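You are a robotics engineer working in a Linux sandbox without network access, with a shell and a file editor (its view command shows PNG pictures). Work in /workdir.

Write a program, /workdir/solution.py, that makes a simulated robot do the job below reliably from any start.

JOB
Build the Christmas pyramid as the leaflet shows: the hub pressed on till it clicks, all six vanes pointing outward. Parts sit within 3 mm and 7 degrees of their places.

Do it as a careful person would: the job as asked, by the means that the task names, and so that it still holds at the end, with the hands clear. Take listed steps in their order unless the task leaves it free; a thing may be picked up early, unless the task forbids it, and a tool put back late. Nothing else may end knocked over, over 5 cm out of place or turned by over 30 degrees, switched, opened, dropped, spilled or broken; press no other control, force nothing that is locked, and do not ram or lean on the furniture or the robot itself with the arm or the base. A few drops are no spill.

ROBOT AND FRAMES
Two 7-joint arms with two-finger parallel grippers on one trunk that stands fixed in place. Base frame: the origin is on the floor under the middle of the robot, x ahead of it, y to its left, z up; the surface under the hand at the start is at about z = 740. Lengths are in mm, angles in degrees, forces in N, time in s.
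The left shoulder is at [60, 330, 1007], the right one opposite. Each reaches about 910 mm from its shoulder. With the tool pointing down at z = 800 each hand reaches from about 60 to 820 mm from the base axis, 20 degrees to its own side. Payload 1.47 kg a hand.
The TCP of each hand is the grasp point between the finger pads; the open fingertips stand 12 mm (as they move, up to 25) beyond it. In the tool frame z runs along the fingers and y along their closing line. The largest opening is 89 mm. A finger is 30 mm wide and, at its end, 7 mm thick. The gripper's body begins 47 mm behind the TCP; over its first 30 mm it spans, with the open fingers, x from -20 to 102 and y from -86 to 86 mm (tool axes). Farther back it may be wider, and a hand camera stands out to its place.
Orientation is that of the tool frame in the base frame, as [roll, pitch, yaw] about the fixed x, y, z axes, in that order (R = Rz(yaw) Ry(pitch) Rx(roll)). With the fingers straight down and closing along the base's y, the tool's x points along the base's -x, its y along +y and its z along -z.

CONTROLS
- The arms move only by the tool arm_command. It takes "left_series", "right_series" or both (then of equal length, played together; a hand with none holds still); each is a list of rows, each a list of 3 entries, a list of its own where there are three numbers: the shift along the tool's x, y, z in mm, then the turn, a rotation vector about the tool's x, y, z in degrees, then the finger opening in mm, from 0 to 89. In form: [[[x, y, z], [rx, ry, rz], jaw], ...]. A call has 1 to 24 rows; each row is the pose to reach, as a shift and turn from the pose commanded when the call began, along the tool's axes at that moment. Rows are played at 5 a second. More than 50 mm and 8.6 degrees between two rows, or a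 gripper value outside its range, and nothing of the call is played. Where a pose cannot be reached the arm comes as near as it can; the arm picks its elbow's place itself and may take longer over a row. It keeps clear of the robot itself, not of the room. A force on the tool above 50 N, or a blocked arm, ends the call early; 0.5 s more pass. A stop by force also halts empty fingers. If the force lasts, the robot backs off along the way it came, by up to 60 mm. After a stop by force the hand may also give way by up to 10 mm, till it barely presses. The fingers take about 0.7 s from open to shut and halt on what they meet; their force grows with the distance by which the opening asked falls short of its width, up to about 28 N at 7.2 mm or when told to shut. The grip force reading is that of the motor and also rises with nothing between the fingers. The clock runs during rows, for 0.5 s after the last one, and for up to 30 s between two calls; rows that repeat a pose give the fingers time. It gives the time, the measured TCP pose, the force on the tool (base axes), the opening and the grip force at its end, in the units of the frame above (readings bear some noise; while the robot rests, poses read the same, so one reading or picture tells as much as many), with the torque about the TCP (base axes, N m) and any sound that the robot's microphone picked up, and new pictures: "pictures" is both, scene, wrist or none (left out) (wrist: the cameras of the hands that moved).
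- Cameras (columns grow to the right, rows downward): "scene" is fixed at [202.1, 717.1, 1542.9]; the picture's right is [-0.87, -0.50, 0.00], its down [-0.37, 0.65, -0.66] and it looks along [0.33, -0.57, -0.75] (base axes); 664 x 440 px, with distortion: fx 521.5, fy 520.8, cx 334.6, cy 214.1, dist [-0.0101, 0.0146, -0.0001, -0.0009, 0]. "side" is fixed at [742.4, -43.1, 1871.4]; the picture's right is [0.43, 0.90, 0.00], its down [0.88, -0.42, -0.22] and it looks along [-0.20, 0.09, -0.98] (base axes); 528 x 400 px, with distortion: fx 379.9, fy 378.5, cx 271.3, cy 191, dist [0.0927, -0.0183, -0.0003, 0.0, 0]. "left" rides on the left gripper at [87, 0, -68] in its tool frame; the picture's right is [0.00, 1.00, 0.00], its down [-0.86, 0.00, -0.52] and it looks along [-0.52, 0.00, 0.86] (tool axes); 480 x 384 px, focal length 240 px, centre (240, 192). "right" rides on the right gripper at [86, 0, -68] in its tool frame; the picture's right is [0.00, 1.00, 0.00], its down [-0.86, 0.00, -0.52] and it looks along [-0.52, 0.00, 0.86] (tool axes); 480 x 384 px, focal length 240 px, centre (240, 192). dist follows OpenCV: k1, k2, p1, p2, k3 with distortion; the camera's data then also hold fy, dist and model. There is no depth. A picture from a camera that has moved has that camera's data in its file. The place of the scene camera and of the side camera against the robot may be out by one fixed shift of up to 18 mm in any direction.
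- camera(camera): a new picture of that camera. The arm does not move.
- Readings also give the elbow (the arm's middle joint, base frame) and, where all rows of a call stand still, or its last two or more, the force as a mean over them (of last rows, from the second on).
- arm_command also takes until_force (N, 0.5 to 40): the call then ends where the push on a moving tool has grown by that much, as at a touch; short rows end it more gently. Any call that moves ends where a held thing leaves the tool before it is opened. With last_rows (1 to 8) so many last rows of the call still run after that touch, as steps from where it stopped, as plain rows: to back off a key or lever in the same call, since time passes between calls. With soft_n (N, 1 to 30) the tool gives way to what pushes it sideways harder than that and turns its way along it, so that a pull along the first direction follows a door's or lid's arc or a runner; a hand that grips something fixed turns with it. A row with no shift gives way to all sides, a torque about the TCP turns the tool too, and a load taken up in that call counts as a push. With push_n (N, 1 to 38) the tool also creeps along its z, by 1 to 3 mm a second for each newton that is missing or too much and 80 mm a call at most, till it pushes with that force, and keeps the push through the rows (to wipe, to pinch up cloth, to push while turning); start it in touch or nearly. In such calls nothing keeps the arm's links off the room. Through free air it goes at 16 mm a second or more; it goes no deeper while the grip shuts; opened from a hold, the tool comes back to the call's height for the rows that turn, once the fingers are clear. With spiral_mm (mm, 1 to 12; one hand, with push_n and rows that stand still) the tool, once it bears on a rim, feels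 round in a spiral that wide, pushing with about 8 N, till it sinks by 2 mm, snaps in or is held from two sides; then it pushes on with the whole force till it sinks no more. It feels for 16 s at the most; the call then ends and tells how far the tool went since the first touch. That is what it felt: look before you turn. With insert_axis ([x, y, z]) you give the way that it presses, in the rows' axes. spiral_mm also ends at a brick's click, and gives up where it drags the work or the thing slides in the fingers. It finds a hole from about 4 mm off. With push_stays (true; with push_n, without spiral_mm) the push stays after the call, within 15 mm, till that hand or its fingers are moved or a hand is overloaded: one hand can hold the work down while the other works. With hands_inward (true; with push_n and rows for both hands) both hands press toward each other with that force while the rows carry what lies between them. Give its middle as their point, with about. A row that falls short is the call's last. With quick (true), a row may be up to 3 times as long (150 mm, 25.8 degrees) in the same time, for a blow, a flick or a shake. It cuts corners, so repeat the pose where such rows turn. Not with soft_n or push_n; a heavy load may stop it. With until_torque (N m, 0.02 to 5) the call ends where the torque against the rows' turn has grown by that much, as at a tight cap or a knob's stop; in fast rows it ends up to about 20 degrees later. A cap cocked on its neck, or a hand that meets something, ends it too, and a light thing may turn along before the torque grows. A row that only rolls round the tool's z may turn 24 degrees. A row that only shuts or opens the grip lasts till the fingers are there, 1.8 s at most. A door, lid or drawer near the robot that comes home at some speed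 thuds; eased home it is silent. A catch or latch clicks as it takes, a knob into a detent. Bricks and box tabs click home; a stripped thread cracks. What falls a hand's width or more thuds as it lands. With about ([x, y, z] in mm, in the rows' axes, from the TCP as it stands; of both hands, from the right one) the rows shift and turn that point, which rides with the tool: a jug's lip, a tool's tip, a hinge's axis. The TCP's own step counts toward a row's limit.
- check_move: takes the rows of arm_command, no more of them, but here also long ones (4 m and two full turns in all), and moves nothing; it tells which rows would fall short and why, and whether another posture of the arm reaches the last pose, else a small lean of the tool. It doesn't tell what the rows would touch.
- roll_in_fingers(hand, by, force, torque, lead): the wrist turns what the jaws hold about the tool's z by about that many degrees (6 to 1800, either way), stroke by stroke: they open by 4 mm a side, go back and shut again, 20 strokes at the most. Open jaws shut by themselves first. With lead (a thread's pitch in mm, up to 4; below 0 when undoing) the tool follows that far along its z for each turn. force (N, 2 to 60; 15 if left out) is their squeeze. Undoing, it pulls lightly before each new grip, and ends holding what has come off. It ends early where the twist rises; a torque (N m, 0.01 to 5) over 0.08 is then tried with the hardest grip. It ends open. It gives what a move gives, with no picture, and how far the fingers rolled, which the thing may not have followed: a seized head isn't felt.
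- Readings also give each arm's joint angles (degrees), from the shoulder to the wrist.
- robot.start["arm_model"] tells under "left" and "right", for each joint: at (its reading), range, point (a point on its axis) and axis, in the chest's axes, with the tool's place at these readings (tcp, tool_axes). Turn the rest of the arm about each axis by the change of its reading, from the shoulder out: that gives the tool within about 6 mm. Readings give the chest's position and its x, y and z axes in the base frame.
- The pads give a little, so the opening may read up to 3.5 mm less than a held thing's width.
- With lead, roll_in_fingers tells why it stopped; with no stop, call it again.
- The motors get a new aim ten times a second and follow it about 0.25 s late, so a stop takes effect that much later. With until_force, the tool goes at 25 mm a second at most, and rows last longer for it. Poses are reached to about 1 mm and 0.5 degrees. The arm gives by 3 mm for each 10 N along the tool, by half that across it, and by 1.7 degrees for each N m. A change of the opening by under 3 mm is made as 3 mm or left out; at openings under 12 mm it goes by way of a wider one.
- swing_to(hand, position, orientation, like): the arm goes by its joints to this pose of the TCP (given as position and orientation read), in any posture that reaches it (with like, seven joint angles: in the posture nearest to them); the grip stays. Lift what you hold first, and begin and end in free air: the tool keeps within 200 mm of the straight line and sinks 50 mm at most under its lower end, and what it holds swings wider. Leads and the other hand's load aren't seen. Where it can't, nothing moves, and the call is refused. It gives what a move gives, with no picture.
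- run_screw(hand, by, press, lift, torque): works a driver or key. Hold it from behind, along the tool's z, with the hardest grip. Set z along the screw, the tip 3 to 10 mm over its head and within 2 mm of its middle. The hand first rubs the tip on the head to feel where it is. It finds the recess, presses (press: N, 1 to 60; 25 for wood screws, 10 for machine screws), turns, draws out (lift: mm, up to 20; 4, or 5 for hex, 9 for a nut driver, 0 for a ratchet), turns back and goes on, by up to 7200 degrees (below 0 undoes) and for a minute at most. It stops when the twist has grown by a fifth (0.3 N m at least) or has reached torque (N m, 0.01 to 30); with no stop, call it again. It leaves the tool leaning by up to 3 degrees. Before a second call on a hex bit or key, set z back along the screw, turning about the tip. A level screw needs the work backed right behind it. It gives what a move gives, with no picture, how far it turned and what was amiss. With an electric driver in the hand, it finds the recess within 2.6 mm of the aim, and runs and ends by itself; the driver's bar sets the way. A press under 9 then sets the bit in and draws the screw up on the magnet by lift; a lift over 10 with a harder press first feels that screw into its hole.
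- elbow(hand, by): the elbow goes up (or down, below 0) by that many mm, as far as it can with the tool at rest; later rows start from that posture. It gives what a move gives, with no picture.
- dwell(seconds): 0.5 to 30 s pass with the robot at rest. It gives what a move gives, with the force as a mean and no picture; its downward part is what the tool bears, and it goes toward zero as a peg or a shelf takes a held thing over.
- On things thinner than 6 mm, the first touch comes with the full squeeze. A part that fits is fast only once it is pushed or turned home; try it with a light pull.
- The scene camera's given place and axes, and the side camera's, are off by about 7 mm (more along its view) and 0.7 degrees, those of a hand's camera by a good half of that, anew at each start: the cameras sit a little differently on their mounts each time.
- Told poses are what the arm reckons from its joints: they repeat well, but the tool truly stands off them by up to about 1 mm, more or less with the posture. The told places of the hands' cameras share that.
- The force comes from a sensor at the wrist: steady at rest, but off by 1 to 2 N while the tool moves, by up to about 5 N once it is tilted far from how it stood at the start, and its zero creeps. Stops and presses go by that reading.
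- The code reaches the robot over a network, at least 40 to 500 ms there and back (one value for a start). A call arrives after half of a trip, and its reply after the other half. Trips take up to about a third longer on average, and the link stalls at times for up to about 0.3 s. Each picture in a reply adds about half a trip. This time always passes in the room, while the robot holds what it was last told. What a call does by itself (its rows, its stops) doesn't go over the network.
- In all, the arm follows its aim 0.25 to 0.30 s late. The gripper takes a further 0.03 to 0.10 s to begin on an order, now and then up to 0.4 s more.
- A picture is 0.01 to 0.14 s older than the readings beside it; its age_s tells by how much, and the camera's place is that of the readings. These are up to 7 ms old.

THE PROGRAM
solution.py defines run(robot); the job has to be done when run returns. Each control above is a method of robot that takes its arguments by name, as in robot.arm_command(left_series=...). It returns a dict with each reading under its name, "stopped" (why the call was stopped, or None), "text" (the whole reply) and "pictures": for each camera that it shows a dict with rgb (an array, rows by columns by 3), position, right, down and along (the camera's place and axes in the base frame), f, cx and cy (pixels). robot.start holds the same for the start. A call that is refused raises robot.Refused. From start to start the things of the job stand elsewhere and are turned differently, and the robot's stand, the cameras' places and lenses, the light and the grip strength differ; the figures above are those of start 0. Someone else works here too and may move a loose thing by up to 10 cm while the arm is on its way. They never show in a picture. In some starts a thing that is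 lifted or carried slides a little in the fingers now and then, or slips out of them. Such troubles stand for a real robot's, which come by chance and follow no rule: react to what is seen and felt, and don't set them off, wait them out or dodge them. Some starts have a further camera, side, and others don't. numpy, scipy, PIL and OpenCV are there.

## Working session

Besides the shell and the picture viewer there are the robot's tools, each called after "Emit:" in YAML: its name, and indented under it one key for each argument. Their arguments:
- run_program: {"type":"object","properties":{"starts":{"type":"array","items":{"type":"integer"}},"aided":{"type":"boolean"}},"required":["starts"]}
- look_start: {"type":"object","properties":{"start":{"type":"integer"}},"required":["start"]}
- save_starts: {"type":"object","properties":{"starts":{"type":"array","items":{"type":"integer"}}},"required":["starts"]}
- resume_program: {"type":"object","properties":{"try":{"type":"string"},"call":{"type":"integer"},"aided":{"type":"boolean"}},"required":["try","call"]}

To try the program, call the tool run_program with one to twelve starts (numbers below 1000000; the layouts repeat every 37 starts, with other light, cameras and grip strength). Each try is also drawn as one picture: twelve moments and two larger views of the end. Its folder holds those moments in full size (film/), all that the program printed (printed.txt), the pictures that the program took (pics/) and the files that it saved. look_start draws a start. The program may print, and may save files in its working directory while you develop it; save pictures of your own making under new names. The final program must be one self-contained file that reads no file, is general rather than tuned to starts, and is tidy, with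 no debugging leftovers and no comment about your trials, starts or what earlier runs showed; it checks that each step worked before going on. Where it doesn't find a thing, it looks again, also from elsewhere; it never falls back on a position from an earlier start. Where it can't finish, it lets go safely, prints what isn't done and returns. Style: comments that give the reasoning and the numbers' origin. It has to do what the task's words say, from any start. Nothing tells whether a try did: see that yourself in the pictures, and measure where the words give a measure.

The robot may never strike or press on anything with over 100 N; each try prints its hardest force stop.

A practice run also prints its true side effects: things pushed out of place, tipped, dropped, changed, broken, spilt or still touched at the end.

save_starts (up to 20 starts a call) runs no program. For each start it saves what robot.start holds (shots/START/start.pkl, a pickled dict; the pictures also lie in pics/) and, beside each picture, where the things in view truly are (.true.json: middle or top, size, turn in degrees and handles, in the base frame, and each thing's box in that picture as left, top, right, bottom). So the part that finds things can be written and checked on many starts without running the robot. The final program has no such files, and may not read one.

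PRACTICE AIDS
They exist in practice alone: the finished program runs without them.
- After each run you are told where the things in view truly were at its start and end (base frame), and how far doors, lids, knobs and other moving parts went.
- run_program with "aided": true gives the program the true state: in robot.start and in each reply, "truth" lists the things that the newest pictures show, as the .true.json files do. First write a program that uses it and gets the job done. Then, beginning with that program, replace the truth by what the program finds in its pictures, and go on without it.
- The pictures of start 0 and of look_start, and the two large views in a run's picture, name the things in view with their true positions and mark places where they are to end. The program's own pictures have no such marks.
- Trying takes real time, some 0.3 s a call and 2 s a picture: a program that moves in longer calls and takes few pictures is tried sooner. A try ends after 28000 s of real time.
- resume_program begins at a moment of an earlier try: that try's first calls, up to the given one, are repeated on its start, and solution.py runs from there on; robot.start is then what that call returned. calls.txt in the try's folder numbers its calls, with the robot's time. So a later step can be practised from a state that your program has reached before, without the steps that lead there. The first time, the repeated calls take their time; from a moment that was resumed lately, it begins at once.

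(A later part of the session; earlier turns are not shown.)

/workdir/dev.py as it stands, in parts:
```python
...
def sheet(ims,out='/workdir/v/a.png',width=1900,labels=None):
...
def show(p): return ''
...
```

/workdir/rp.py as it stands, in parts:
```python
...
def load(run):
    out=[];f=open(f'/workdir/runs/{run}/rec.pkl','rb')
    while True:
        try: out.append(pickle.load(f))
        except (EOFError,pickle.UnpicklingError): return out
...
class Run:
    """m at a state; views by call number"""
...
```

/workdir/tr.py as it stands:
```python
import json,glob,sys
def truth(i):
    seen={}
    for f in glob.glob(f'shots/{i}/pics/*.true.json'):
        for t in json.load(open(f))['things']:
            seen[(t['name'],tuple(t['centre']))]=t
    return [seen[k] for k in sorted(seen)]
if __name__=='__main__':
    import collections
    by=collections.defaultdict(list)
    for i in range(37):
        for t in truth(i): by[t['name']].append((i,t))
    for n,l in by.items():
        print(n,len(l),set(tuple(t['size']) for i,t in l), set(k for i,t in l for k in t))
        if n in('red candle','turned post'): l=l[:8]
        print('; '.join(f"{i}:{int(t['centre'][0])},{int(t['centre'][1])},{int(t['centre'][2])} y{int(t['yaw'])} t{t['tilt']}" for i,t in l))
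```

```bash
cd /workdir && grep -n "states" rec.py rp.py | head; sed -n '330,420p' runs/029_start147/log.txt | cut -c1-200; cat rp.py
```

```text
rec.py:8:    if not _logf: _logf.extend([open('log.txt', 'w'), open('states.pkl', 'wb')])
rp.py:32:def states(run):
rp.py:33:    out=[];f=open(f'/workdir/runs/{run}/states.pkl','rb')
rp.py:41:        s.rec=load(run);s.st=states(run);s.m=Builder(Fake(unpack(s.rec[0][2])));s.at(s.st[0]['n'])
921 held merit 0.83 [ 0.1 0.3 0.5 -0.2 0. 0. ] width 9.3
925 taker sees 0.92 [-0.3 0.3 -0.3 -0.5 0.2 -0.1]
928 reach_in short 0.4 [ 1.3 -2.3 -0.4]
929 pinch width 2.6 of 2.4 [ 1.5 -2.2 -0.5]
936 held merit 0.90 [-0.2 0.1 -0.2 0.6 -0.2 0.2] width 2.6
936 deliver 0.8 rw2l30t94(0.0,0.0)-rw2l30t60(0.0,0.8)
940 rotor hub 0.89 965 [0.4 0.9]
940 rotor spindle 0.85 396 [4. 1.7]
940 host [0.91] [ 0.3 0.1 0.2 0. 0. -1. ] eye [-105. 182. 105.]
946 work [0.95 0.91] slip [ 0.1 -0.2 -0.2 -0.1 -0.9 -0.5] h 32.1
946 line_up off [ 0. 0.3 12.1] [ 1. -0.2 0.6]
951 work [0.94 0.92] slip [ 0.2 -0.2 -0.3 -0.1 -1.3 -0.6] h 20.2
951 line_up off [ 1. -0.1 5.7] [-0. -0.5 0.4]
954 lower to -2.0 got 0.2 [ 0.6 -2.9 3.9]
957 work [0.92 0.89] slip [ 0. -0.3 -0.4 0.1 -1.1 -0.4] h 0.4
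962 seated merit 0.89 [-0. 0.5 0.5] [0.5 3.3 1. ]
962 vane t=1592 cpu 390 5.0 lw2l150t43(1.7,0.6)=>rw9l-10t10(0.2,1.0) [ 362. -216. 751.] tilt 87
967 confirm vane merit 0.90 moved 2.0
967 [0.96 0.92] [ 361.8 -216.6 750.1] tilt 86.6
973 confirm vane merit 0.86 moved 1.5
973 [0.96 0.93] [ 361.6 -216.3 749.7] tilt 86.5
976 reach_in short 0.7 [ 0.3 -0.1 -0.4]
977 pinch width 2.6 of 2.4 [ 0.3 -0.3 -0.1]
981 held merit 0.78 [ 0. -0. -0.1 0.1 -0.2 0.2] width 2.6
981 deliver 2.7 lw2l150t43(0.0,0.0)=>rw9l-10t10(0.2,1.0)
984 STRAYED left [ 95. -61. -68. 106. 33. 102. -160.] [-189. 99. 171. -2. 15. 15. -15.]
994 SLID 0.32 -> 0.75 [-5. 0.1 -1.8 -0.4 11.4 -0. ]
994 held merit 0.75 [-5. 0.1 -1.8 -0.4 11.4 -0. ] width 2.6
994 MISHAP the vane has slid, and the other hand needs a new way to it
995 held merit 0.76 [-0. 0. 0. 0. 0. 0.] width 2.6
995 deliver 3.1 lw2l150t86(0.0,0.0)=>rw9l-10t10(0.4,1.2)
1002 held merit 0.86 [-0. -0.1 0.4 0.4 0.1 0.2] width 2.6
1006 taker sees 0.91 [-0.4 0.3 0.3 -0. -0. 0. ]
1009 reach_in short 0.7 [ 1.7 -2.6 -1. ]
1010 pinch width 9.0 of 8.8 [ 1.8 -3. -1.1]
1017 held merit 0.79 [-0.3 -0. 0.1 -0. -0.1 -0. ] width 9.0
1017 deliver 1.1 rw9l-10t49(0.0,0.0)-rw9l-10t10(0.0,1.1)
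1032 rotor hub 0.75 3822 [9.8 6.2]
1032 rotor spindle 0.86 1179 [4.9 1.9]
1032 host [0.88] [ 0.2 0.1 0.4 0.2 0.2 -0.2] eye [-36. 206. 106.]
1032 deliver 1.2 rw9l-10t14(0.0,0.0)-rw9l-10t10(0.0,1.2)
1044 rotor hub 0.78 3442 [0.6 1.8]
1044 rotor spindle 0.80 1108 [4.5 1. ]
1044 host [0.89] [0.2 0.1 0.5 0.1 0.2 0.4] eye [-36. 207. 106.]
1054 peeks 4
1058 work [0.95 0.88] slip [-0.3 -0. 0.1 0.1 0.3 0. ] h 33.3
1058 line_up off [ 1. 0.5 13.3] [ 0.6 -0. 0.7]
1063 work [0.89 0.86] slip [-0.2 -0.3 0. -0.4 0.1 -0.5] h 19.6
1063 line_up off [-0.8 -0.7 5.1] [-0.7 -0.2 0.6]
1066 lower to -2.0 got 0.3 [ 0.8 -2.6 2.1]
1069 work [0.83 0.88] slip [ 0.1 -0.4 -0.2 -0.4 0.1 -0.4] h 0.2
1074 seated merit 0.88 [-0.1 0.2 0.7] [-0.7 2. 0.9]
1074 vane t=1793 cpu 426 no plan
1079 confirm vane merit 0.80 moved 1.7
1079 [0.87 0.79] [ 543.6 -228.6 750. ] tilt 86.0
1083 confirm vane merit 0.78 moved 2.1
1083 [0.89 0.82] [ 544.3 -228.3 749.7] tilt 86.1
1086 reach_in short 0.6 [ 1.2 -3.1 -0.9]
1087 pinch width 4.8 of 2.4 [ 1.6 -1.8 2.8]
1091 held merit 0.53 [-0. -0.3 -0. 1. -0. 0.2] width 2.6
1091 deliver 3.4 rw2l170t9(0.0,0.0)=>lw6l10t10(0.3,1.6)
1103 held merit 0.76 [ 0. -0.1 -0.9 1. -2.6 1.1] width 2.6
1107 taker sees 0.84 [ 0.7 -2.7 -2.4 1.3 -0.9 0.9]
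1110 reach_in short 0.8 [ 1.1 0. -0.3]
1111 pinch width 6.1 of 5.8 [ 1.2 -0.1 -0.2]
1118 held merit 0.87 [-0.4 0.3 0.6 0.6 0.6 -0.1] width 6.1
1118 deliver 0.9 lw6l10t81(0.0,0.0)-lw6l10t9(0.0,0.9)
1124 rotor hub 0.79 883 [1.2 1.3]
1124 rotor spindle 0.32 330 [8.3 5.6]
1124 host [0.77] [-0.1 -0.1 0.6 0. -0. -3.8] eye [ 36. -207. 106.]
1134 peeks 2
1138 work [0.86 0.81] slip [-0.5 -0.1 -0.2 -0. 1.3 -0.2] h 32.3
1138 line_up off [-0.1 -3.4 12.3] [-0.4 -0.5 -4.8]
1143 work [0.88 0.83] slip [-0.5 -0.1 -0.1 -0. 1.5 -0.2] h 19.3
1143 line_up off [-0.1 -0.1 4.8] [-0.1 -0.4 -0.1]
1146 lower to -2.0 got 0.9 [ 0.3 -0.4 3.4]
1149 work [0.75 0.83] slip [-0.5 -0.1 -0.3 0.1 1.4 0. ] h 1.2
1154 seated merit 0.81 [-0.4 0.2 1.3] [0.6 1.4 0.4]
1173 refind base 0.54 3852 [4.9 2.6]
1173 rotor hub 0.77 4054 [4.8 3. ]
1173 rotor spindle 0.84 1980 [3. 1.7]
1173 final candle 0.83 [0. 0.2 0.1] [0.6 0.4 0. ]
1173 final candle 0.82 [-0.4 0.3 -0.2] [ 0.2 0.3 -0. ]
1173 final candle 0.85 [-0.1 -0.4 0.7] [-0.6 -0.4 0. ]
1173 final candle 0.86 [-0.3 -0. -0.1] [0.3 0.5 0. ]
1173 final vane 0.81 [-0.6 -0.2 0.1] [0.3 5.6 0.3]
1173 final vane 0.85 [-0.2 -1.7 0.6] [-3.6 4.6 0. ]
1173 final vane 0.85 [-0.7 0.3 0.7] [2.5 4.5 0.4]
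1173 final vane 0.76 [-0. 1.9 1.2] [ 0.6 2.8 -0.1]
1173 final vane 0.81 [0.2 0.2 1.8] [0.1 1.1 0.3]
1173 final vane 0.86 [-0.1 0.5 1.6] [-0.5 2. 0.5]
from dev import *
from tr import truth
def load(run):
    out=[];f=open(f'/workdir/runs/{run}/rec.pkl','rb')
    while True:
        try: out.append(pickle.load(f))
        except (EOFError,pickle.UnpicklingError): return out
def unpack(r):
    r=dict(r);r['pictures']={c:{**p,'rgb':cv2.imdecode(p['rgb'],1)} for c,p in r['pictures'].items()};return r
def views_of(run,upto=None):
    """Mover after calibration, and all later views, by call number"""
    rec=load(run);rb=Replay(rec);m=Watcher(rb);vs={-k-1:v for k,v in enumerate(m.calibrate())}
    for n,(name,k,r,_) in enumerate(rec):
        if n<=rb.n or isinstance(r,str) or (upto and n not in upto and name=='camera'): continue
        if name=='camera': a=m.arms[k['camera']=='right'];vs[n]=m.view_of(a,unpack(r)['pictures'][a.side])
        elif 'left_position' in r:
            for a in m.arms: a.read(r)
    return m,vs
class End(BaseException): pass
class Replay:
    class Refused(Exception): pass
    def __init__(s,rec,stop=None): s.rec=rec;s.start=unpack(rec[0][2]);s.n=0;s.stop=stop or len(rec)
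    def __getattr__(s,name):
        def call(**k):
            s.n+=1
            if s.n>=s.stop: raise End()
            n,kk,r,_=s.rec[s.n]
            if n!=name: raise End(f'diverged at {s.n}: {n} vs {name}')
            if isinstance(r,str): raise s.Refused(r)
            return unpack(r)
        return call
def states(run):
    out=[];f=open(f'/workdir/runs/{run}/states.pkl','rb')
    while True:
        try: out.append(pickle.load(f))
        except (EOFError,pickle.UnpicklingError): return out
class Run:
    """m at a state; views by call number"""
    def __init__(s,run):
        from fake import Fake
        s.rec=load(run);s.st=states(run);s.m=Builder(Fake(unpack(s.rec[0][2])));s.at(s.st[0]['n'])
    def at(s,n,k=-1):
        st=[x for x in s.st if x['n']<=n];st=[x for x in st if x['n']==st[-1]['n']][k];m=s.m;m.things=[]
        for kind,at,seat in st['things']: m.things.append(Thing(kind,at));m.things[-1].seat=None if seat is None else SEATS[seat]
        m.table=st['table'];m.lowest=TABLE;m.wall=m.table[1,0]-10
        for a,(mo,j,at,w,h) in zip(m.arms,st['arms']):
            a.mount.at=mo;a.joints=j;a.at=at;a.width=w;a.held=None if h is None else m.things[h]
            if a.held: a.in_hand=inv(at)@a.held.at;a.hold=Hold(a,a.held,min((g for g in GRIPS if g.kind==a.held.kind),key=lambda g:abs(g.width-w)),0,inv(a.in_hand),0,[],None)
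        return m
    def view(s,n):
        name,k,r,_=s.rec[n];m=s.m;keep=[(a.at,a.joints,a.width,a.held) for a in m.arms]
        prev=next(x[2] for x in s.rec[n::-1] if not isinstance(x[2],str) and 'left_position' in x[2])
        for a in m.arms: a.held=None;a.read(prev)
        a=m.arms[k['camera']=='right'];v=m.view_of(a,unpack(r)['pictures'][a.side])
        for a,x in zip(m.arms,keep): a.at,a.joints,a.width,a.held=x
        return v
    def last(s,n):
        """the pictures just before call n (inclusive)"""
        out=[]
        while s.rec[n][0] in('camera','dwell'): out=[n]*(s.rec[n][0]=='camera')+out;n-=1
        return out
    def show(s,ns,kinds=None,size=300,pad=25):
        ims=[];labels=[]
        for n in ns:
            m=s.at(n);T=[a.held for a in m.arms if a.held] if kinds is None else [t for t in m.things if t.kind in kinds]
            for c in s.last(n):
                v=s.view(c);ims.append(draw(v,[(t.shape,t.at) for t in T],screens_of(m.things,*T),size=size,pad=pad));labels.append(c)
        return ims,labels



def frames(run,stop=None):
    """replays with the present code; returns locals of each frame at the first exception"""
    rb=Replay(load(run),stop);rb.t=0;m=Builder(rb)
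    try: m.build()
    except BaseException as e:
        print(repr(e));tb=e.__traceback__;out={}
        while tb: out[tb.tb_frame.f_code.co_name]=dict(tb.tb_frame.f_locals);tb=tb.tb_next
        return m,out
```

```bash
cd /workdir && cat > q29.py <<'E'
from rp import *
import sys
R=Run('029_start147')
ns=[int(a) for a in sys.argv[1:]]
ims,l=R.show(ns,kinds=('bar',),size=320,pad=40)
sheet(ims,labels=l) if 'labels' in sheet.__code__.co_varnames else sheet(ims)
print(l)
E
grep -n "def sheet" -A12 dev.py; grep -n "def draw" -A5 dev.py; python q29.py 395 415 445 468 498 519 548 600 638 678
```

```text
19:def sheet(ims,out='/workdir/v/a.png',width=1900,labels=None):
20-    rows=[[]];w=0
21-    for k,i in enumerate(ims):
22-        if labels: i=i.copy();cv2.putText(i,str(labels[k]),(2,12),0,.45,(0,0,0),3);cv2.putText(i,str(labels[k]),(2,12),0,.45,(0,255,255),1)
23-        if w+i.shape[1]>width and rows[-1]: rows.append([]);w=0
24-        rows[-1].append(i);w+=i.shape[1]+2
25-    R=[]
26-    for r in rows:
27-        h=max(i.shape[0] for i in r);R.append(np.hstack([cv2.copyMakeBorder(i,0,h-i.shape[0]+2,0,2,0) for i in r]))
28-    w=max(r.shape[1] for r in R)
29-    cv2.imwrite(out,np.vstack([cv2.copyMakeBorder(r,0,0,0,w-r.shape[1],0) for r in R]))
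30-def log(*a):
31-    if VERBOSE: print(*a)
7:def draw(view,items,screens=(),sc=3,crop=True,pad=25,size=None):
8-    P=[]
9-    for shape,at in items:
10-        pts,n,c,w=outline(view,shape,at,[*screens,*[i for i in items if i[1] is not at]],3)
11-        if len(pts): P.append(view.project(apply(at,pts))[0])
12-    P=np.vstack(P) if P else np.array([[240,192.]])
[394, 395, 415, 444, 445, 468, 497, 498, 519, 547, 548, 599, 600, 638, 677, 678]
```

View /workdir/v/a.png

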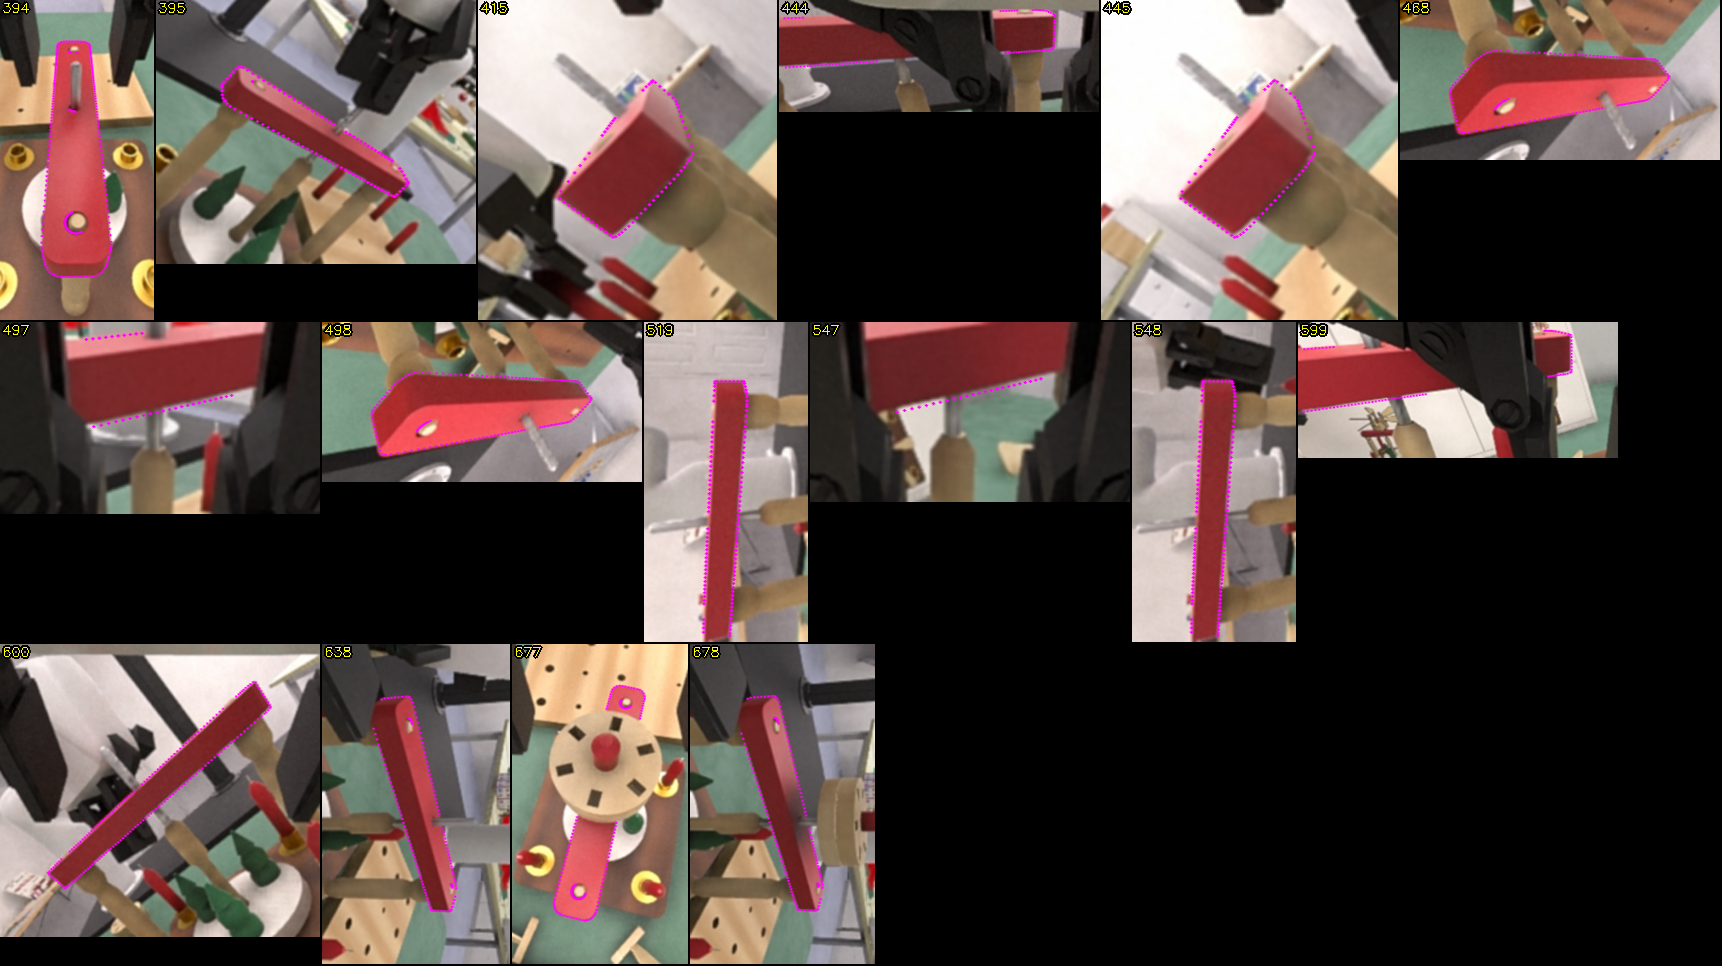

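```bash
cd /workdir && python q29.py 754 798 869 940 962 1032 1044 1074 1124 1154 1173; grep -n "!\|STRAY" runs/029_start147/log.txt
```

```text
[754, 798, 869, 940, 961, 962, 1032, 1044, 1073, 1074, 1124, 1153, 1154, 1173]
49:170 ! l touch
53:178 ! l touch
169:490 ! r touch
205:592 ! r touch
243:672 ! l None snap
355:984 STRAYED left [ 95. -61. -68. 106. 33. 102. -160.] [-189. 99. 171. -2. 15. 15. -15.]
```

View /workdir/v/a.png

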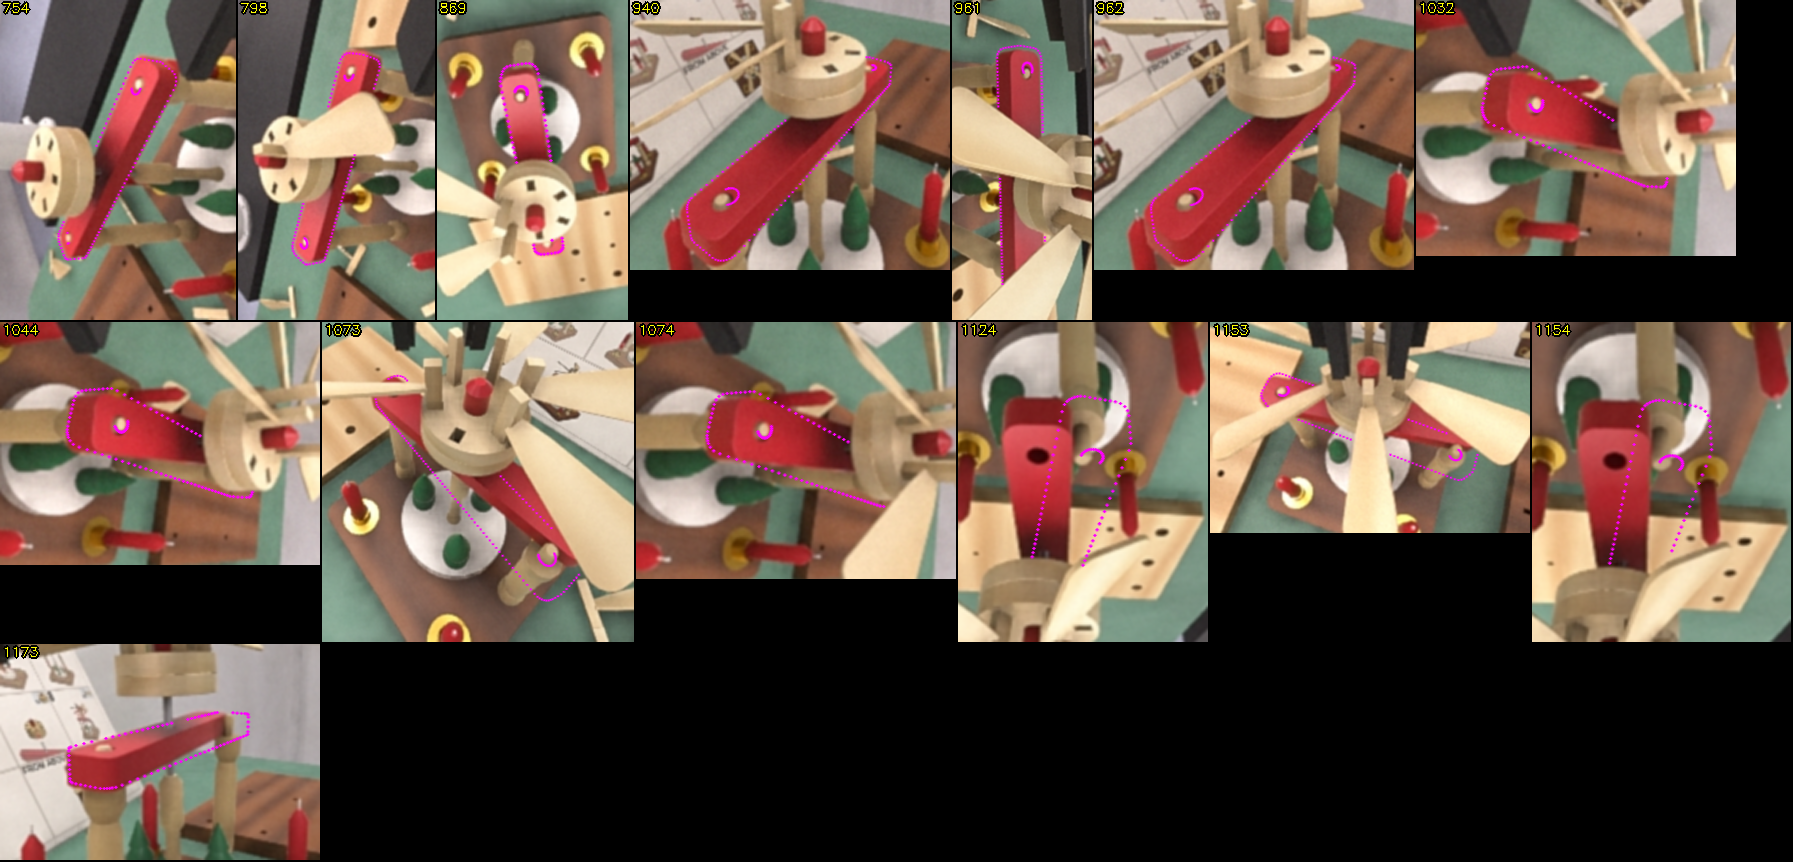

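```bash
cd /workdir && grep -n "STRAYED" -B25 -A25 src/*.py | sed -n 1,140p; cat > q30.py <<'E'
from rp import *
import sys
rec=load(sys.argv[1])
for n in range(int(sys.argv[2]),int(sys.argv[3])):
    name,k,r,_=rec[n]
    if isinstance(r,str): print(n,name,'REFUSED',r[:200]);continue
    ks={a:(np.round(b,0).tolist() if a in('position','orientation','like') else len(b) if 'series' in a else b) for a,b in k.items()}
    s=sys.argv[4]
    print(n,name,ks)
    if s+'_position' in r: print('     t',r['t'],r[s+'_position'],r[s+'_orientation'],r[s+'_joint angles'],r[s+'_force'],r.get('stopped'))
E
python q30.py 029_start147 976 996 left
```

```text
src/p5_motion.py-208-            except self.robot.Refused:
src/p5_motion.py-209-                log('  refused', arm.side, np.round(arm.joints), np.round(leg))
src/p5_motion.py-210-                if attempt:
src/p5_motion.py-211-                    refused.append(np.array([arm.joints, leg]))
src/p5_motion.py-212-        return False
src/p5_motion.py-213-
src/p5_motion.py-214-    @staticmethod
src/p5_motion.py-215-    def sweep(arm, joints, goal, least_parts):
src/p5_motion.py-216-        """One leg of a way, in parts. Tells whether the arm has kept to the postures asked for.
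src/p5_motion.py-217-
src/p5_motion.py-218-        swing_to keeps within 200 mm of the straight line, and shuns half turns. Where the wrist is
src/p5_motion.py-219-        bent backward, it only keeps to a posture that is near, and not much lower at the wrist.
src/p5_motion.py-220-        """
src/p5_motion.py-221-        way = np.linspace(arm.joints, joints, 61)
src/p5_motion.py-222-        tools, points = arm.chain.forward(way)
src/p5_motion.py-223-        arc, degrees = tools[:, :3, 3], np.abs(joints - arm.joints).max()
src/p5_motion.py-224-        bulge = norm(arc - np.linspace(arc[0], arc[-1], 61)).max()
src/p5_motion.py-225-        short = np.maximum(degrees / 60 / 15, -np.diff(points[:, 5, 2]) / 25) * (way[1:, 5] < -5)
src/p5_motion.py-226-        parts = np.r_[0, np.cumsum(np.maximum(short, max(least_parts - 0.5, bulge / 140, degrees / 130) / 60))]
src/p5_motion.py-227-        for share in np.interp(np.linspace(0, parts[-1], int(parts[-1]) + 2), parts, np.linspace(0, 1, 61))[1:]:
src/p5_motion.py-228-            step = way[0] + share * (joints - way[0])
src/p5_motion.py-229-            arm.swing(step, goal if share == 1 else None)
src/p5_motion.py-230-            if arm.stopped:
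src/p5_motion.py-231-                raise Mishap(f'the {arm.side} arm was stopped on its way: {arm.stopped}')
src/p5_motion.py-232-            if norm(np.diff(arm.chain.balls([step, arm.joints]), axis=0)).max() > 25:
src/p5_motion.py:233:                log('  STRAYED', arm.side, np.round(step), np.round(arm.joints - step))
src/p5_motion.py-234-                return False
src/p5_motion.py-235-        return True
src/p5_motion.py-236-
src/p5_motion.py-237-    def travel(self, arm, joints, goal=None, others_yield=True):
src/p5_motion.py-238-        """As go; the other arm makes way if it has to."""
src/p5_motion.py-239-        if not self.go(arm, joints, goal, thorough=False):
src/p5_motion.py-240-            if others_yield:
src/p5_motion.py-241-                self.park(self.other(arm))
src/p5_motion.py-242-            if not self.go(arm, joints, goal):
src/p5_motion.py-243-                raise Mishap(f'the {arm.side} arm finds no clear way')
src/p5_motion.py-244-
src/p5_motion.py-245-    def park(self, arm):
src/p5_motion.py-246-        """Sends the arm home; if the other one bars its way, that goes first. Tells whether it moved."""
src/p5_motion.py-247-        home, other = self.home(arm), self.other(arm)
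src/p5_motion.py-248-        if np.abs(arm.joints - home).max() < 10:
src/p5_motion.py-249-            return False
src/p5_motion.py-250-        return self.go(arm, home) or (self.go(other, self.home(other)) and self.go(arm, home))
src/p5_motion.py-251-
src/p5_motion.py-252-    def preset(self, arm, opening):
src/p5_motion.py-253-        """Sets the opening of empty fingers. Where they might meet something on the way, the hand first goes home."""
src/p5_motion.py-254-        if arm.jaw != opening:
src/p5_motion.py-255-            obstacles = self.obstacles()
src/p5_motion.py-256-            gaps = [obstacles.hand_gap(arm.at, width) for width in np.linspace(arm.width, opening, 7)]
src/p5_motion.py-257-            if min(gaps) < min(gaps[0] - 1, 5):
src/p5_motion.py-258-                log('  preset parks', np.round(gaps))
976 arm_command {'left_series': 6, 'pictures': 'none', 'until_force': 4.0}
     t 1622.6 [339.2, -196.8, 776.3] [-139.8, 16.7, -172.8] [60.2, 35.1, 0.4, 130.3, -4.7, -28.4, -113.4] [0.3, -0.1, -0.4] None
977 arm_command {'left_series': 2, 'pictures': 'none'}
     t 1623.9 [339.2, -196.9, 776.4] [-139.8, 16.6, -172.8] [60.2, 35.0, 0.4, 130.3, -4.7, -28.4, -113.4] [0.3, -0.4, 0.1] None
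978 arm_command {'left_series': 7, 'pictures': 'none'}
     t 1626.0 [338.9, -197.0, 795.5] [-139.8, 16.6, -172.8] [60.1, 31.6, 0.5, 131.4, -5.0, -25.9, -113.1] [0.4, 0.0, -0.4] None
979 arm_command {'left_series': 3, 'pictures': 'none'}
     t 1627.4 [338.7, -197.2, 825.6] [-139.8, 16.6, -172.8] [59.6, 26.4, 0.9, 132.5, -5.9, -21.9, -112.4] [0.1, -0.3, -0.2] None
980 dwell {'seconds': 0.5}
     t 1628.6 [338.8, -197.3, 825.4] [-139.8, 16.6, -172.8] [59.6, 26.5, 0.9, 132.5, -5.9, -21.9, -112.4] [0.4, 0.0, -0.4] None
981 camera {'camera': 'left'}
982 swing_to {'hand': 'left', 'position': [342.0, -195.0, 885.0], 'like': [55.0, 17.0, 7.0, 134.0, 1.0, -13.0, -118.0], 'orientation': [-140.0, 17.0, -172.0]}
     t 1637.4 [341.3, -195.2, 884.9] [-139.9, 16.6, -172.3] [56.7, 16.8, 3.4, 133.3, -8.0, -13.0, -110.4] [0.3, -0.6, -0.5] None
983 swing_to {'hand': 'left', 'position': [331.0, -184.0, 955.0], 'like': [49.0, 5.0, 14.0, 135.0, 9.0, -2.0, -125.0], 'orientation': [-140.0, 17.0, -173.0]}
     t 1638.6 [330.1, -184.6, 954.1] [-140.2, 16.8, -173.1] [51.7, 4.9, 11.8, 134.6, 8.0, -2.2, -124.3] [-1.1, -0.5, -0.1] None
984 swing_to {'hand': 'left', 'position': [340.0, 229.0, 1273.0], 'like': [95.0, -61.0, -68.0, 106.0, 33.0, 102.0, -160.0], 'orientation': [-93.0, -10.0, 140.0]}
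     t 1644.3 [339.5, 228.8, 1273.3] [-93.3, -9.5, 139.6] [-94.4, 38.3, 103.5, 103.3, 48.2, 116.3, -174.7] [0.5, -0.5, -0.1] None
985 swing_to {'hand': 'left', 'position': [412.0, 213.0, 1163.0], 'like': [-66.0, 37.0, 70.0, 101.0, 49.0, 118.0, -71.0], 'orientation': [80.0, -50.0, -34.0]}
     t 1647.3 [411.6, 212.5, 1162.9] [80.1, -50.4, -34.0] [-65.9, 36.1, 68.8, 101.6, 49.1, 118.3, -72.2] [0.5, 0.0, -0.2] None
986 swing_to {'hand': 'left', 'position': [439.0, 191.0, 1049.0], 'like': [-38.0, 35.0, 36.0, 100.0, 49.0, 119.0, 32.0], 'orientation': [72.0, 70.0, -58.0]}
     t 1650.3 [439.5, 191.5, 1049.3] [72.2, 70.0, -57.5] [-37.0, 35.2, 34.6, 99.4, 49.4, 119.9, 31.2] [0.9, -0.2, -0.3] None
987 swing_to {'hand': 'left', 'position': [443.0, 192.0, 973.0], 'like': [-10.0, 34.0, 2.0, 98.0, 50.0, 121.0, 135.0], 'orientation': [-93.0, -10.0, 140.0]}
     t 1653.2 [443.7, 191.3, 973.2] [-93.7, -9.6, 139.7] [-9.3, 33.9, 1.5, 97.8, 49.6, 120.9, 134.9] [0.6, 0.0, -0.2] None
988 arm_command {'right_series': 2, 'pictures': 'none'}
     t 1654.6 [443.5, 191.2, 973.2] [-93.7, -9.5, 139.7] [-9.4, 33.9, 1.5, 97.8, 49.6, 120.9, 134.9] [0.7, 0.1, -0.2] None
989 swing_to {'hand': 'right', 'position': [437.0, -63.0, 1174.0], 'like': [28.0, -9.0, -1.0, 96.0, 15.0, 84.0, -13.0], 'orientation': [-167.0, -12.0, 39.0]}
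     t 1657.0 [443.2, 191.5, 973.4] [-93.7, -9.5, 139.7] [-9.4, 33.9, 1.5, 97.9, 49.6, 121.0, 134.8] [0.4, -0.1, -0.1] None
990 swing_to {'hand': 'right', 'position': [375.0, 72.0, 1107.0], 'like': [58.0, -13.0, -4.0, 116.0, -8.0, 52.0, 40.0], 'orientation': [-169.0, -23.0, 15.0]}
     t 1658.9 [443.4, 191.6, 973.3] [-93.7, -9.5, 139.7] [-9.4, 33.9, 1.5, 97.9, 49.6, 121.0, 134.9] [0.6, -0.1, 0.1] None
991 dwell {'seconds': 0.5}
     t 1660.1 [443.4, 191.5, 973.3] [-93.7, -9.5, 139.7] [-9.4, 33.9, 1.5, 97.9, 49.6, 121.0, 134.9] [0.6, -0.1, 0.0] None
992 dwell {'seconds': 0.5}
     t 1661.3 [443.4, 191.5, 973.4] [-93.7, -9.5, 139.7] [-9.4, 33.9, 1.5, 97.9, 49.6, 121.0, 134.9] [0.5, -0.1, 0.1] None
993 camera {'camera': 'left'}
994 camera {'camera': 'right'}
995 camera {'camera': 'left'}
```

```bash
cd /workdir && grep -H "STRAYED" runs/02[0-9]*/log.txt | cut -c1-170; ls q*.py | tr '\n' ' '; grep -l swing_to q*.py; sed -n 120,213p src/p5_motion.py
```

```text
runs/020_start1/log.txt:8 STRAYED right [123. -48. -66. 119. 55. -47. -58.] [-6. 8. -1. 2. -2. 7. 10.]
runs/020_start1/log.txt:71 STRAYED right [ 77. 40. -64. 115. -14. -50. 112.] [ 3. 6. -8. -1. -2. -2. 10.]
runs/020_start1/log.txt:148 STRAYED right [-72. 71. 91. 114. -28. -4. 30.] [ -0. -2. 3. 1. 25. -1. -22.]
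runs/020_start1/log.txt:1223 STRAYED right [ 96. 67. -91. 98. 5. -9. 100.] [ -38. -45. 71. -9. -119. 46. 64.]
runs/020_start2/log.txt:153 STRAYED right [-89. -26. 75. 141. -24. -60. 14.] [-3. -5. 0. -1. -2. -2. 7.]
runs/020_start2/log.txt:272 STRAYED right [-68. -8. 89. 132. -28. -57. 34.] [-2. -7. -2. -1. -2. -3. 8.]
runs/020_start2/log.txt:277 STRAYED right [-81. -51. 77. 124. 18. -7. 51.] [ 0. 1. -5. 0. -32. -1. 29.]
runs/020_start2/log.txt:280 STRAYED right [ 89. -50. -86. 123. -73. -9. -110.] [ 5. 21. -15. -7. -14. -20. 28.]
runs/020_start2/log.txt:447 STRAYED right [113. -59. -65. 126. 86. -20. -62.] [-3. 5. -1. 1. -1. 5. 5.]
runs/020_start2/log.txt:800 STRAYED right [ 109. -47. -57. 145. 47. -63. -155.] [-7. 7. 2. 1. -2. 5. 8.]
runs/020_start2/log.txt:802 STRAYED right [ 78. -38. -45. 142. 37. -32. -119.] [ 8. -5. -2. -2. 9. -4. -13.]
runs/020_start2/log.txt:1222 STRAYED right [-80. 3. 96. 116. -50. -55. 147.] [ 3. 6. 0. 1. -0. 4. -6.]
runs/020_start2/log.txt:1309 STRAYED right [104. -30. -73. 140. 33. -62. 24.] [ 4. -6. -0. -1. 1. -3. -7.]
runs/020_start2/log.txt:1398 STRAYED right [ -97. -41. 108. 115. -29. -60. -155.] [ 2. -7. -7. -1. 0. -3. 8.]
runs/021_start84/log.txt:789 STRAYED left [-23. 60. 31. 73. 63. 111. 0.] [ 14. -4. -23. -1. 15. 11. -3.]
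runs/022_start79/log.txt:1197 STRAYED right [-19. -66. -8. 104. -19. 59. -15.] [-132. 21. -1. -5. 117. 62. -55.]
runs/028_start143/log.txt:907 STRAYED right [ -28. 75. 41. 60. 58. 95. -120.] [ 12. -6. -25. -2. 21. 12. -4.]
runs/029_start147/log.txt:984 STRAYED left [ 95. -61. -68. 106. 33. 102. -160.] [-189. 99. 171. -2. 15. 15. -15.]
q1.py q10.py q11.py q12.py q13.py q14.py q15.py q16.py q17.py q18.py q19.py q2.py q20.py q21.py q22.py q23.py q24.py q25.py q26.py q27.py q28.py q29.py q3.py q30.py q4.py q5.py q6.py q7.py q8.py q9.py q5.py
q8.py
        return self.arms[arm is self.arms[0]]

    def obstacles(self, *without):
        held = [arm.held for arm in self.arms]
        return Obstacles([thing for thing in self.things if thing not in (*without, *held)], self.wall)

    def barriers(self):
        """All that a travelling arm keeps off: the things, and the height that it is to stay over."""
        return [self.obstacles()] + ([Obstacles([], np.inf, self.keep_over)] if self.keep_over else [])

    @staticmethod
    def gaps_along(arm, tools, balls, obstacles):
        """The least gap of the arm, its hand and its load at each step of a way."""
        rough = obstacles.ball_gaps(balls)
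        gaps = rough[:, :-6].min(1) + 8  # the balls are some 8 mm larger than the links
        for k, tool in enumerate(tools):
            if rough[k, -6:].min() < ROOMY:
                gaps[k] = min(gaps[k], obstacles.hand_gap(tool, arm.width))
            if arm.held:
                gaps[k] = min(gaps[k], obstacles.load_gap(arm.held, tool @ arm.in_hand))
        return gaps

    def swing_is_clear(self, arm, first, last, barriers, tight):
        """Whether the arm may go from one posture to the other with all joints turning evenly.

        It keeps 15 mm off everything, but for the ends listed as `tight`; from there the gap has to open.
        """
        way = np.linspace(first, last, int(np.abs(last - first) @ (1, 1, 1, 1, .5, .5, .3) / 2.5) + 2)
        tools, balls = arm.chain.forward(way)[0], arm.chain.balls(way)
        others = self.other(arm).chain.balls(self.other(arm).joints)
        apart_by = arm_gaps(balls, others)
        if apart_by.min() < min(ARMS_APART, apart_by[0] - 1) or at_trunk(balls)[1:].any():
            return False
        if tools[:, 2, 3].min() < tools[[0, -1], 2, 3].min() - 35:  # swing_to allows 50
            return False
        for obstacles in barriers:
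            gaps, needed = self.gaps_along(arm, tools, balls, obstacles), np.full(len(way), 15.0)
            for end in tight:
                far = norm(tools[:, :3, 3] - tools[end, :3, 3])
                needed = np.min([needed, gaps[end] - 2.5 + 0.6 * far, max(gaps[end] - 2.5, 1) + 0.08 * far], 0)
            if (gaps < needed).any():
                return False
        return True

    @staticmethod
    def home(arm):
        """A posture high over the arm's own side, out of the other's way."""
        side = np.sign(arm.chain.shoulder[1])
        return arm.chain.solve(frame((400, 470 * side, 1130), heading(90 + 20 * side), 0.25 * X - Z) @ turn(180 * Z),
                               np.zeros(7))[0][0]

    def route(self, arm, goal, refused, thorough):
        """Postures that lead to the goal: straight there, or by way of higher ones at either end."""
        def raised(joints):
            tool = arm.chain.forward([joints])[0][0]
            inward = unit((arm.chain.shoulder - tool[:3, 3]) * (1, 1, 0))
            shifts = [up * Z + back * inward for up, back in ((60, 0), (130, 15), (220, 50), (300, 110))]
            shifts += [-70 * tool[:3, 2], 50 * Z - 110 * tool[:3, 2]]
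            found, costs = arm.chain.solve([pose(shift) @ tool for shift in shifts], joints, effort=8)
            # Where the arm is stretched too far to go straight up, it can still be lifted at the shoulder.
            lifted = joints - np.outer((9, 20), np.eye(7)[1])
            return [*found[np.isfinite(costs)], *lifted[lifted[:, 1] > arm.chain.low[1]]]

        def clear(first, last):
            tight = [end for end, own in ((0, first is start), (-1, last is goal)) if own]
            return (all(np.abs(np.array([first, last]) - leg).max() > 3 for leg in refused)
                    and self.swing_is_clear(arm, first, last, barriers, tight))

        start, home, barriers = arm.joints, self.home(arm), self.barriers()
        way = best_way([start, goal, *raised(start), *raised(goal), home, *raised((start + goal) / 2)], clear)
        return way or (grown_way(arm.chain, start, goal, home, clear) if thorough else None)

    def go(self, arm, joints, goal=None, thorough=True):
        """Takes the arm to a posture. Tells whether it got there.

        A way that the robot refuses is tried in shorter parts, and then another way is.
        """
        refused = []
        for attempt in range(4):
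            way = self.route(arm, joints, refused, thorough)
            if way is None:
                break
            try:
                for leg in way:
                    if not self.sweep(arm, leg, goal if leg is way[-1] else None, 3 if attempt else 1):
                        break
                else:
                    return True
            except self.robot.Refused:
                log('  refused', arm.side, np.round(arm.joints), np.round(leg))
                if attempt:
                    refused.append(np.array([arm.joints, leg]))
        return False
```

```bash
cd /workdir && cat q8.py; echo ------; cat q5.py; grep -n "def swing" -A22 src/p4*.py src/p*arm*.py 2>/dev/null | head -60; ls src
```

```text
from t5 import *
import re
start=load('017_start1')[0][2];C={s:Chain(start,s) for s in('left','right')}
rows=[]
for run in sorted(glob.glob('runs/01[4-9]*')+glob.glob('runs/02*')):
    if not os.path.exists(run+'/rec.pkl'): continue
    rec=load(run[5:]);prev=rec[0][2];pc=0;cpu=0;extra=0
    for n,(name,k,r,c) in enumerate(rec):
        if name=='swing_to':
            s=k['hand'];ok=not isinstance(r,str);o='left' if s=='right' else 'right'
            rows.append(dict(run=run[5:],n=n,s=s,q0=np.array(prev[s+'_joint angles']),like=np.array(k['like']),q=np.array(r[s+'_joint angles']) if ok else None,stop=r['stopped'] if ok else r,dt=r['t']-pt-min(c-pc,30) if ok else 0,oq=np.array(prev[o+'_joint angles']),w=prev[s+'_width'],ow=prev[o+'_width']))
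        if not isinstance(r,str):
            if 'left_position' in r: prev=r
            if 't' in r: pt=r['t'];pc=c
for r in rows:
    T=C[r['s']].forward(np.linspace(r['q0'],r['like'],15))[0];r['len']=norm(np.diff(T[:,:3,3],axis=0)).sum();r['rot']=sum(apart(a,b)[1] for a,b in zip(T,T[1:]));r['dq']=np.abs(r['like']-r['q0']).max()
pickle.dump(rows,open('/tmp/swings2.pkl','wb'))
------
from t5 import *
rows=[]
for run in sorted(glob.glob('runs/01[4-7]*')):
    if not os.path.exists(run+'/rec.pkl'): continue
    rec=load(run[5:]);prev=rec[0][2]
    for n,(name,k,r,_) in enumerate(rec):
        if name=='swing_to':
            s=k['hand'];ok=not isinstance(r,str)
            rows.append((run[5:],n,s,np.array(prev[s+'_joint angles']),np.array(k['like']),np.array(r[s+'_joint angles']) if ok else None,r['stopped'] if ok else r,r['t']-prev['t'] if ok else 0,k,r['text'] if ok else r))
        if not isinstance(r,str) and 'left_position' in r: prev=r
    rows[-1:]=[rows[-1]] if rows else []
pickle.dump(rows,open('/tmp/swings.pkl','wb'))
done=[r for r in rows if r[5] is not None and not r[6]];e=np.array([np.abs(r[5]-r[4]).max() for r in done])
print(len(rows),len(done),np.percentile(e,[50,90,99,99.5,100]),(e>5).sum(),(e>15).sum())
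for r,x in zip(done,e):
    if x>10: print(r[0],r[1],r[2][0],np.round(r[3]),np.round(r[4]),np.round(r[5]-r[4]))
for r in rows:
    if r[5] is None: print('REF',r[0],r[1],np.round(r[3]),np.round(r[4]),r[6][:90])
src/p4_arm.py:203:    def swing(self, joints, goal=None):
src/p4_arm.py-204-        goal = self.chain.forward([joints])[0][0] if goal is None else goal
src/p4_arm.py-205-        self.read(self.robot.swing_to(
src/p4_arm.py-206-            hand=self.side, position=goal[:3, 3].tolist(), like=np.asarray(joints).tolist(),
src/p4_arm.py-207-            orientation=Rotation.from_matrix(goal[:3, :3]).as_euler('xyz', degrees=True).tolist()))
src/p4_arm.py-208-        self.last_move = 'swing'
src/p4_arm.py-209-
src/p4_arm.py-210-    def settle(self):
src/p4_arm.py-211-        """A swing returns while the tool still has about a millimetre to go, and rows with half of that."""
src/p4_arm.py-212-        if self.last_move:
src/p4_arm.py-213-            stopped = self.stopped
src/p4_arm.py-214-            self.read(self.robot.dwell(seconds=0.5))
src/p4_arm.py-215-            self.last_move, self.stopped = None, stopped
src/p4_arm.py-216-
src/p4_arm.py-217-    @property
src/p4_arm.py-218-    def emptied(self):
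src/p4_arm.py-219-        """Whether the fingers have shut further than the part lets them."""
src/p4_arm.py-220-        return self.width < 0.35 * self.hold.grip.width
src/p4_arm.py-221-
src/p4_arm.py-222-    def screens(self, tool=None):
src/p4_arm.py-223-        opening = round(self.width)
src/p4_arm.py-224-        return [(shape, self.at if tool is None else tool) for shape in (pads(opening), links(opening))]
src/p4_arm.py-225-
--
src/p4_arm.py:203:    def swing(self, joints, goal=None):
src/p4_arm.py-204-        goal = self.chain.forward([joints])[0][0] if goal is None else goal
src/p4_arm.py-205-        self.read(self.robot.swing_to(
src/p4_arm.py-206-            hand=self.side, position=goal[:3, 3].tolist(), like=np.asarray(joints).tolist(),
src/p4_arm.py-207-            orientation=Rotation.from_matrix(goal[:3, :3]).as_euler('xyz', degrees=True).tolist()))
src/p4_arm.py-208-        self.last_move = 'swing'
src/p4_arm.py-209-
src/p4_arm.py-210-    def settle(self):
src/p4_arm.py-211-        """A swing returns while the tool still has about a millimetre to go, and rows with half of that."""
src/p4_arm.py-212-        if self.last_move:
src/p4_arm.py-213-            stopped = self.stopped
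src/p4_arm.py-214-            self.read(self.robot.dwell(seconds=0.5))
src/p4_arm.py-215-            self.last_move, self.stopped = None, stopped
src/p4_arm.py-216-
src/p4_arm.py-217-    @property
src/p4_arm.py-218-    def emptied(self):
src/p4_arm.py-219-        """Whether the fingers have shut further than the part lets them."""
src/p4_arm.py-220-        return self.width < 0.35 * self.hold.grip.width
src/p4_arm.py-221-
src/p4_arm.py-222-    def screens(self, tool=None):
src/p4_arm.py-223-        opening = round(self.width)
src/p4_arm.py-224-        return [(shape, self.at if tool is None else tool) for shape in (pads(opening), links(opening))]
src/p4_arm.py-225-
p0_head.py
p1_geometry.py
p2_models.py
p3_vision.py
p3b_search.py
p4_arm.py
p5_motion.py
p6_stock.py
p7_plan.py
p8_skills.py
```

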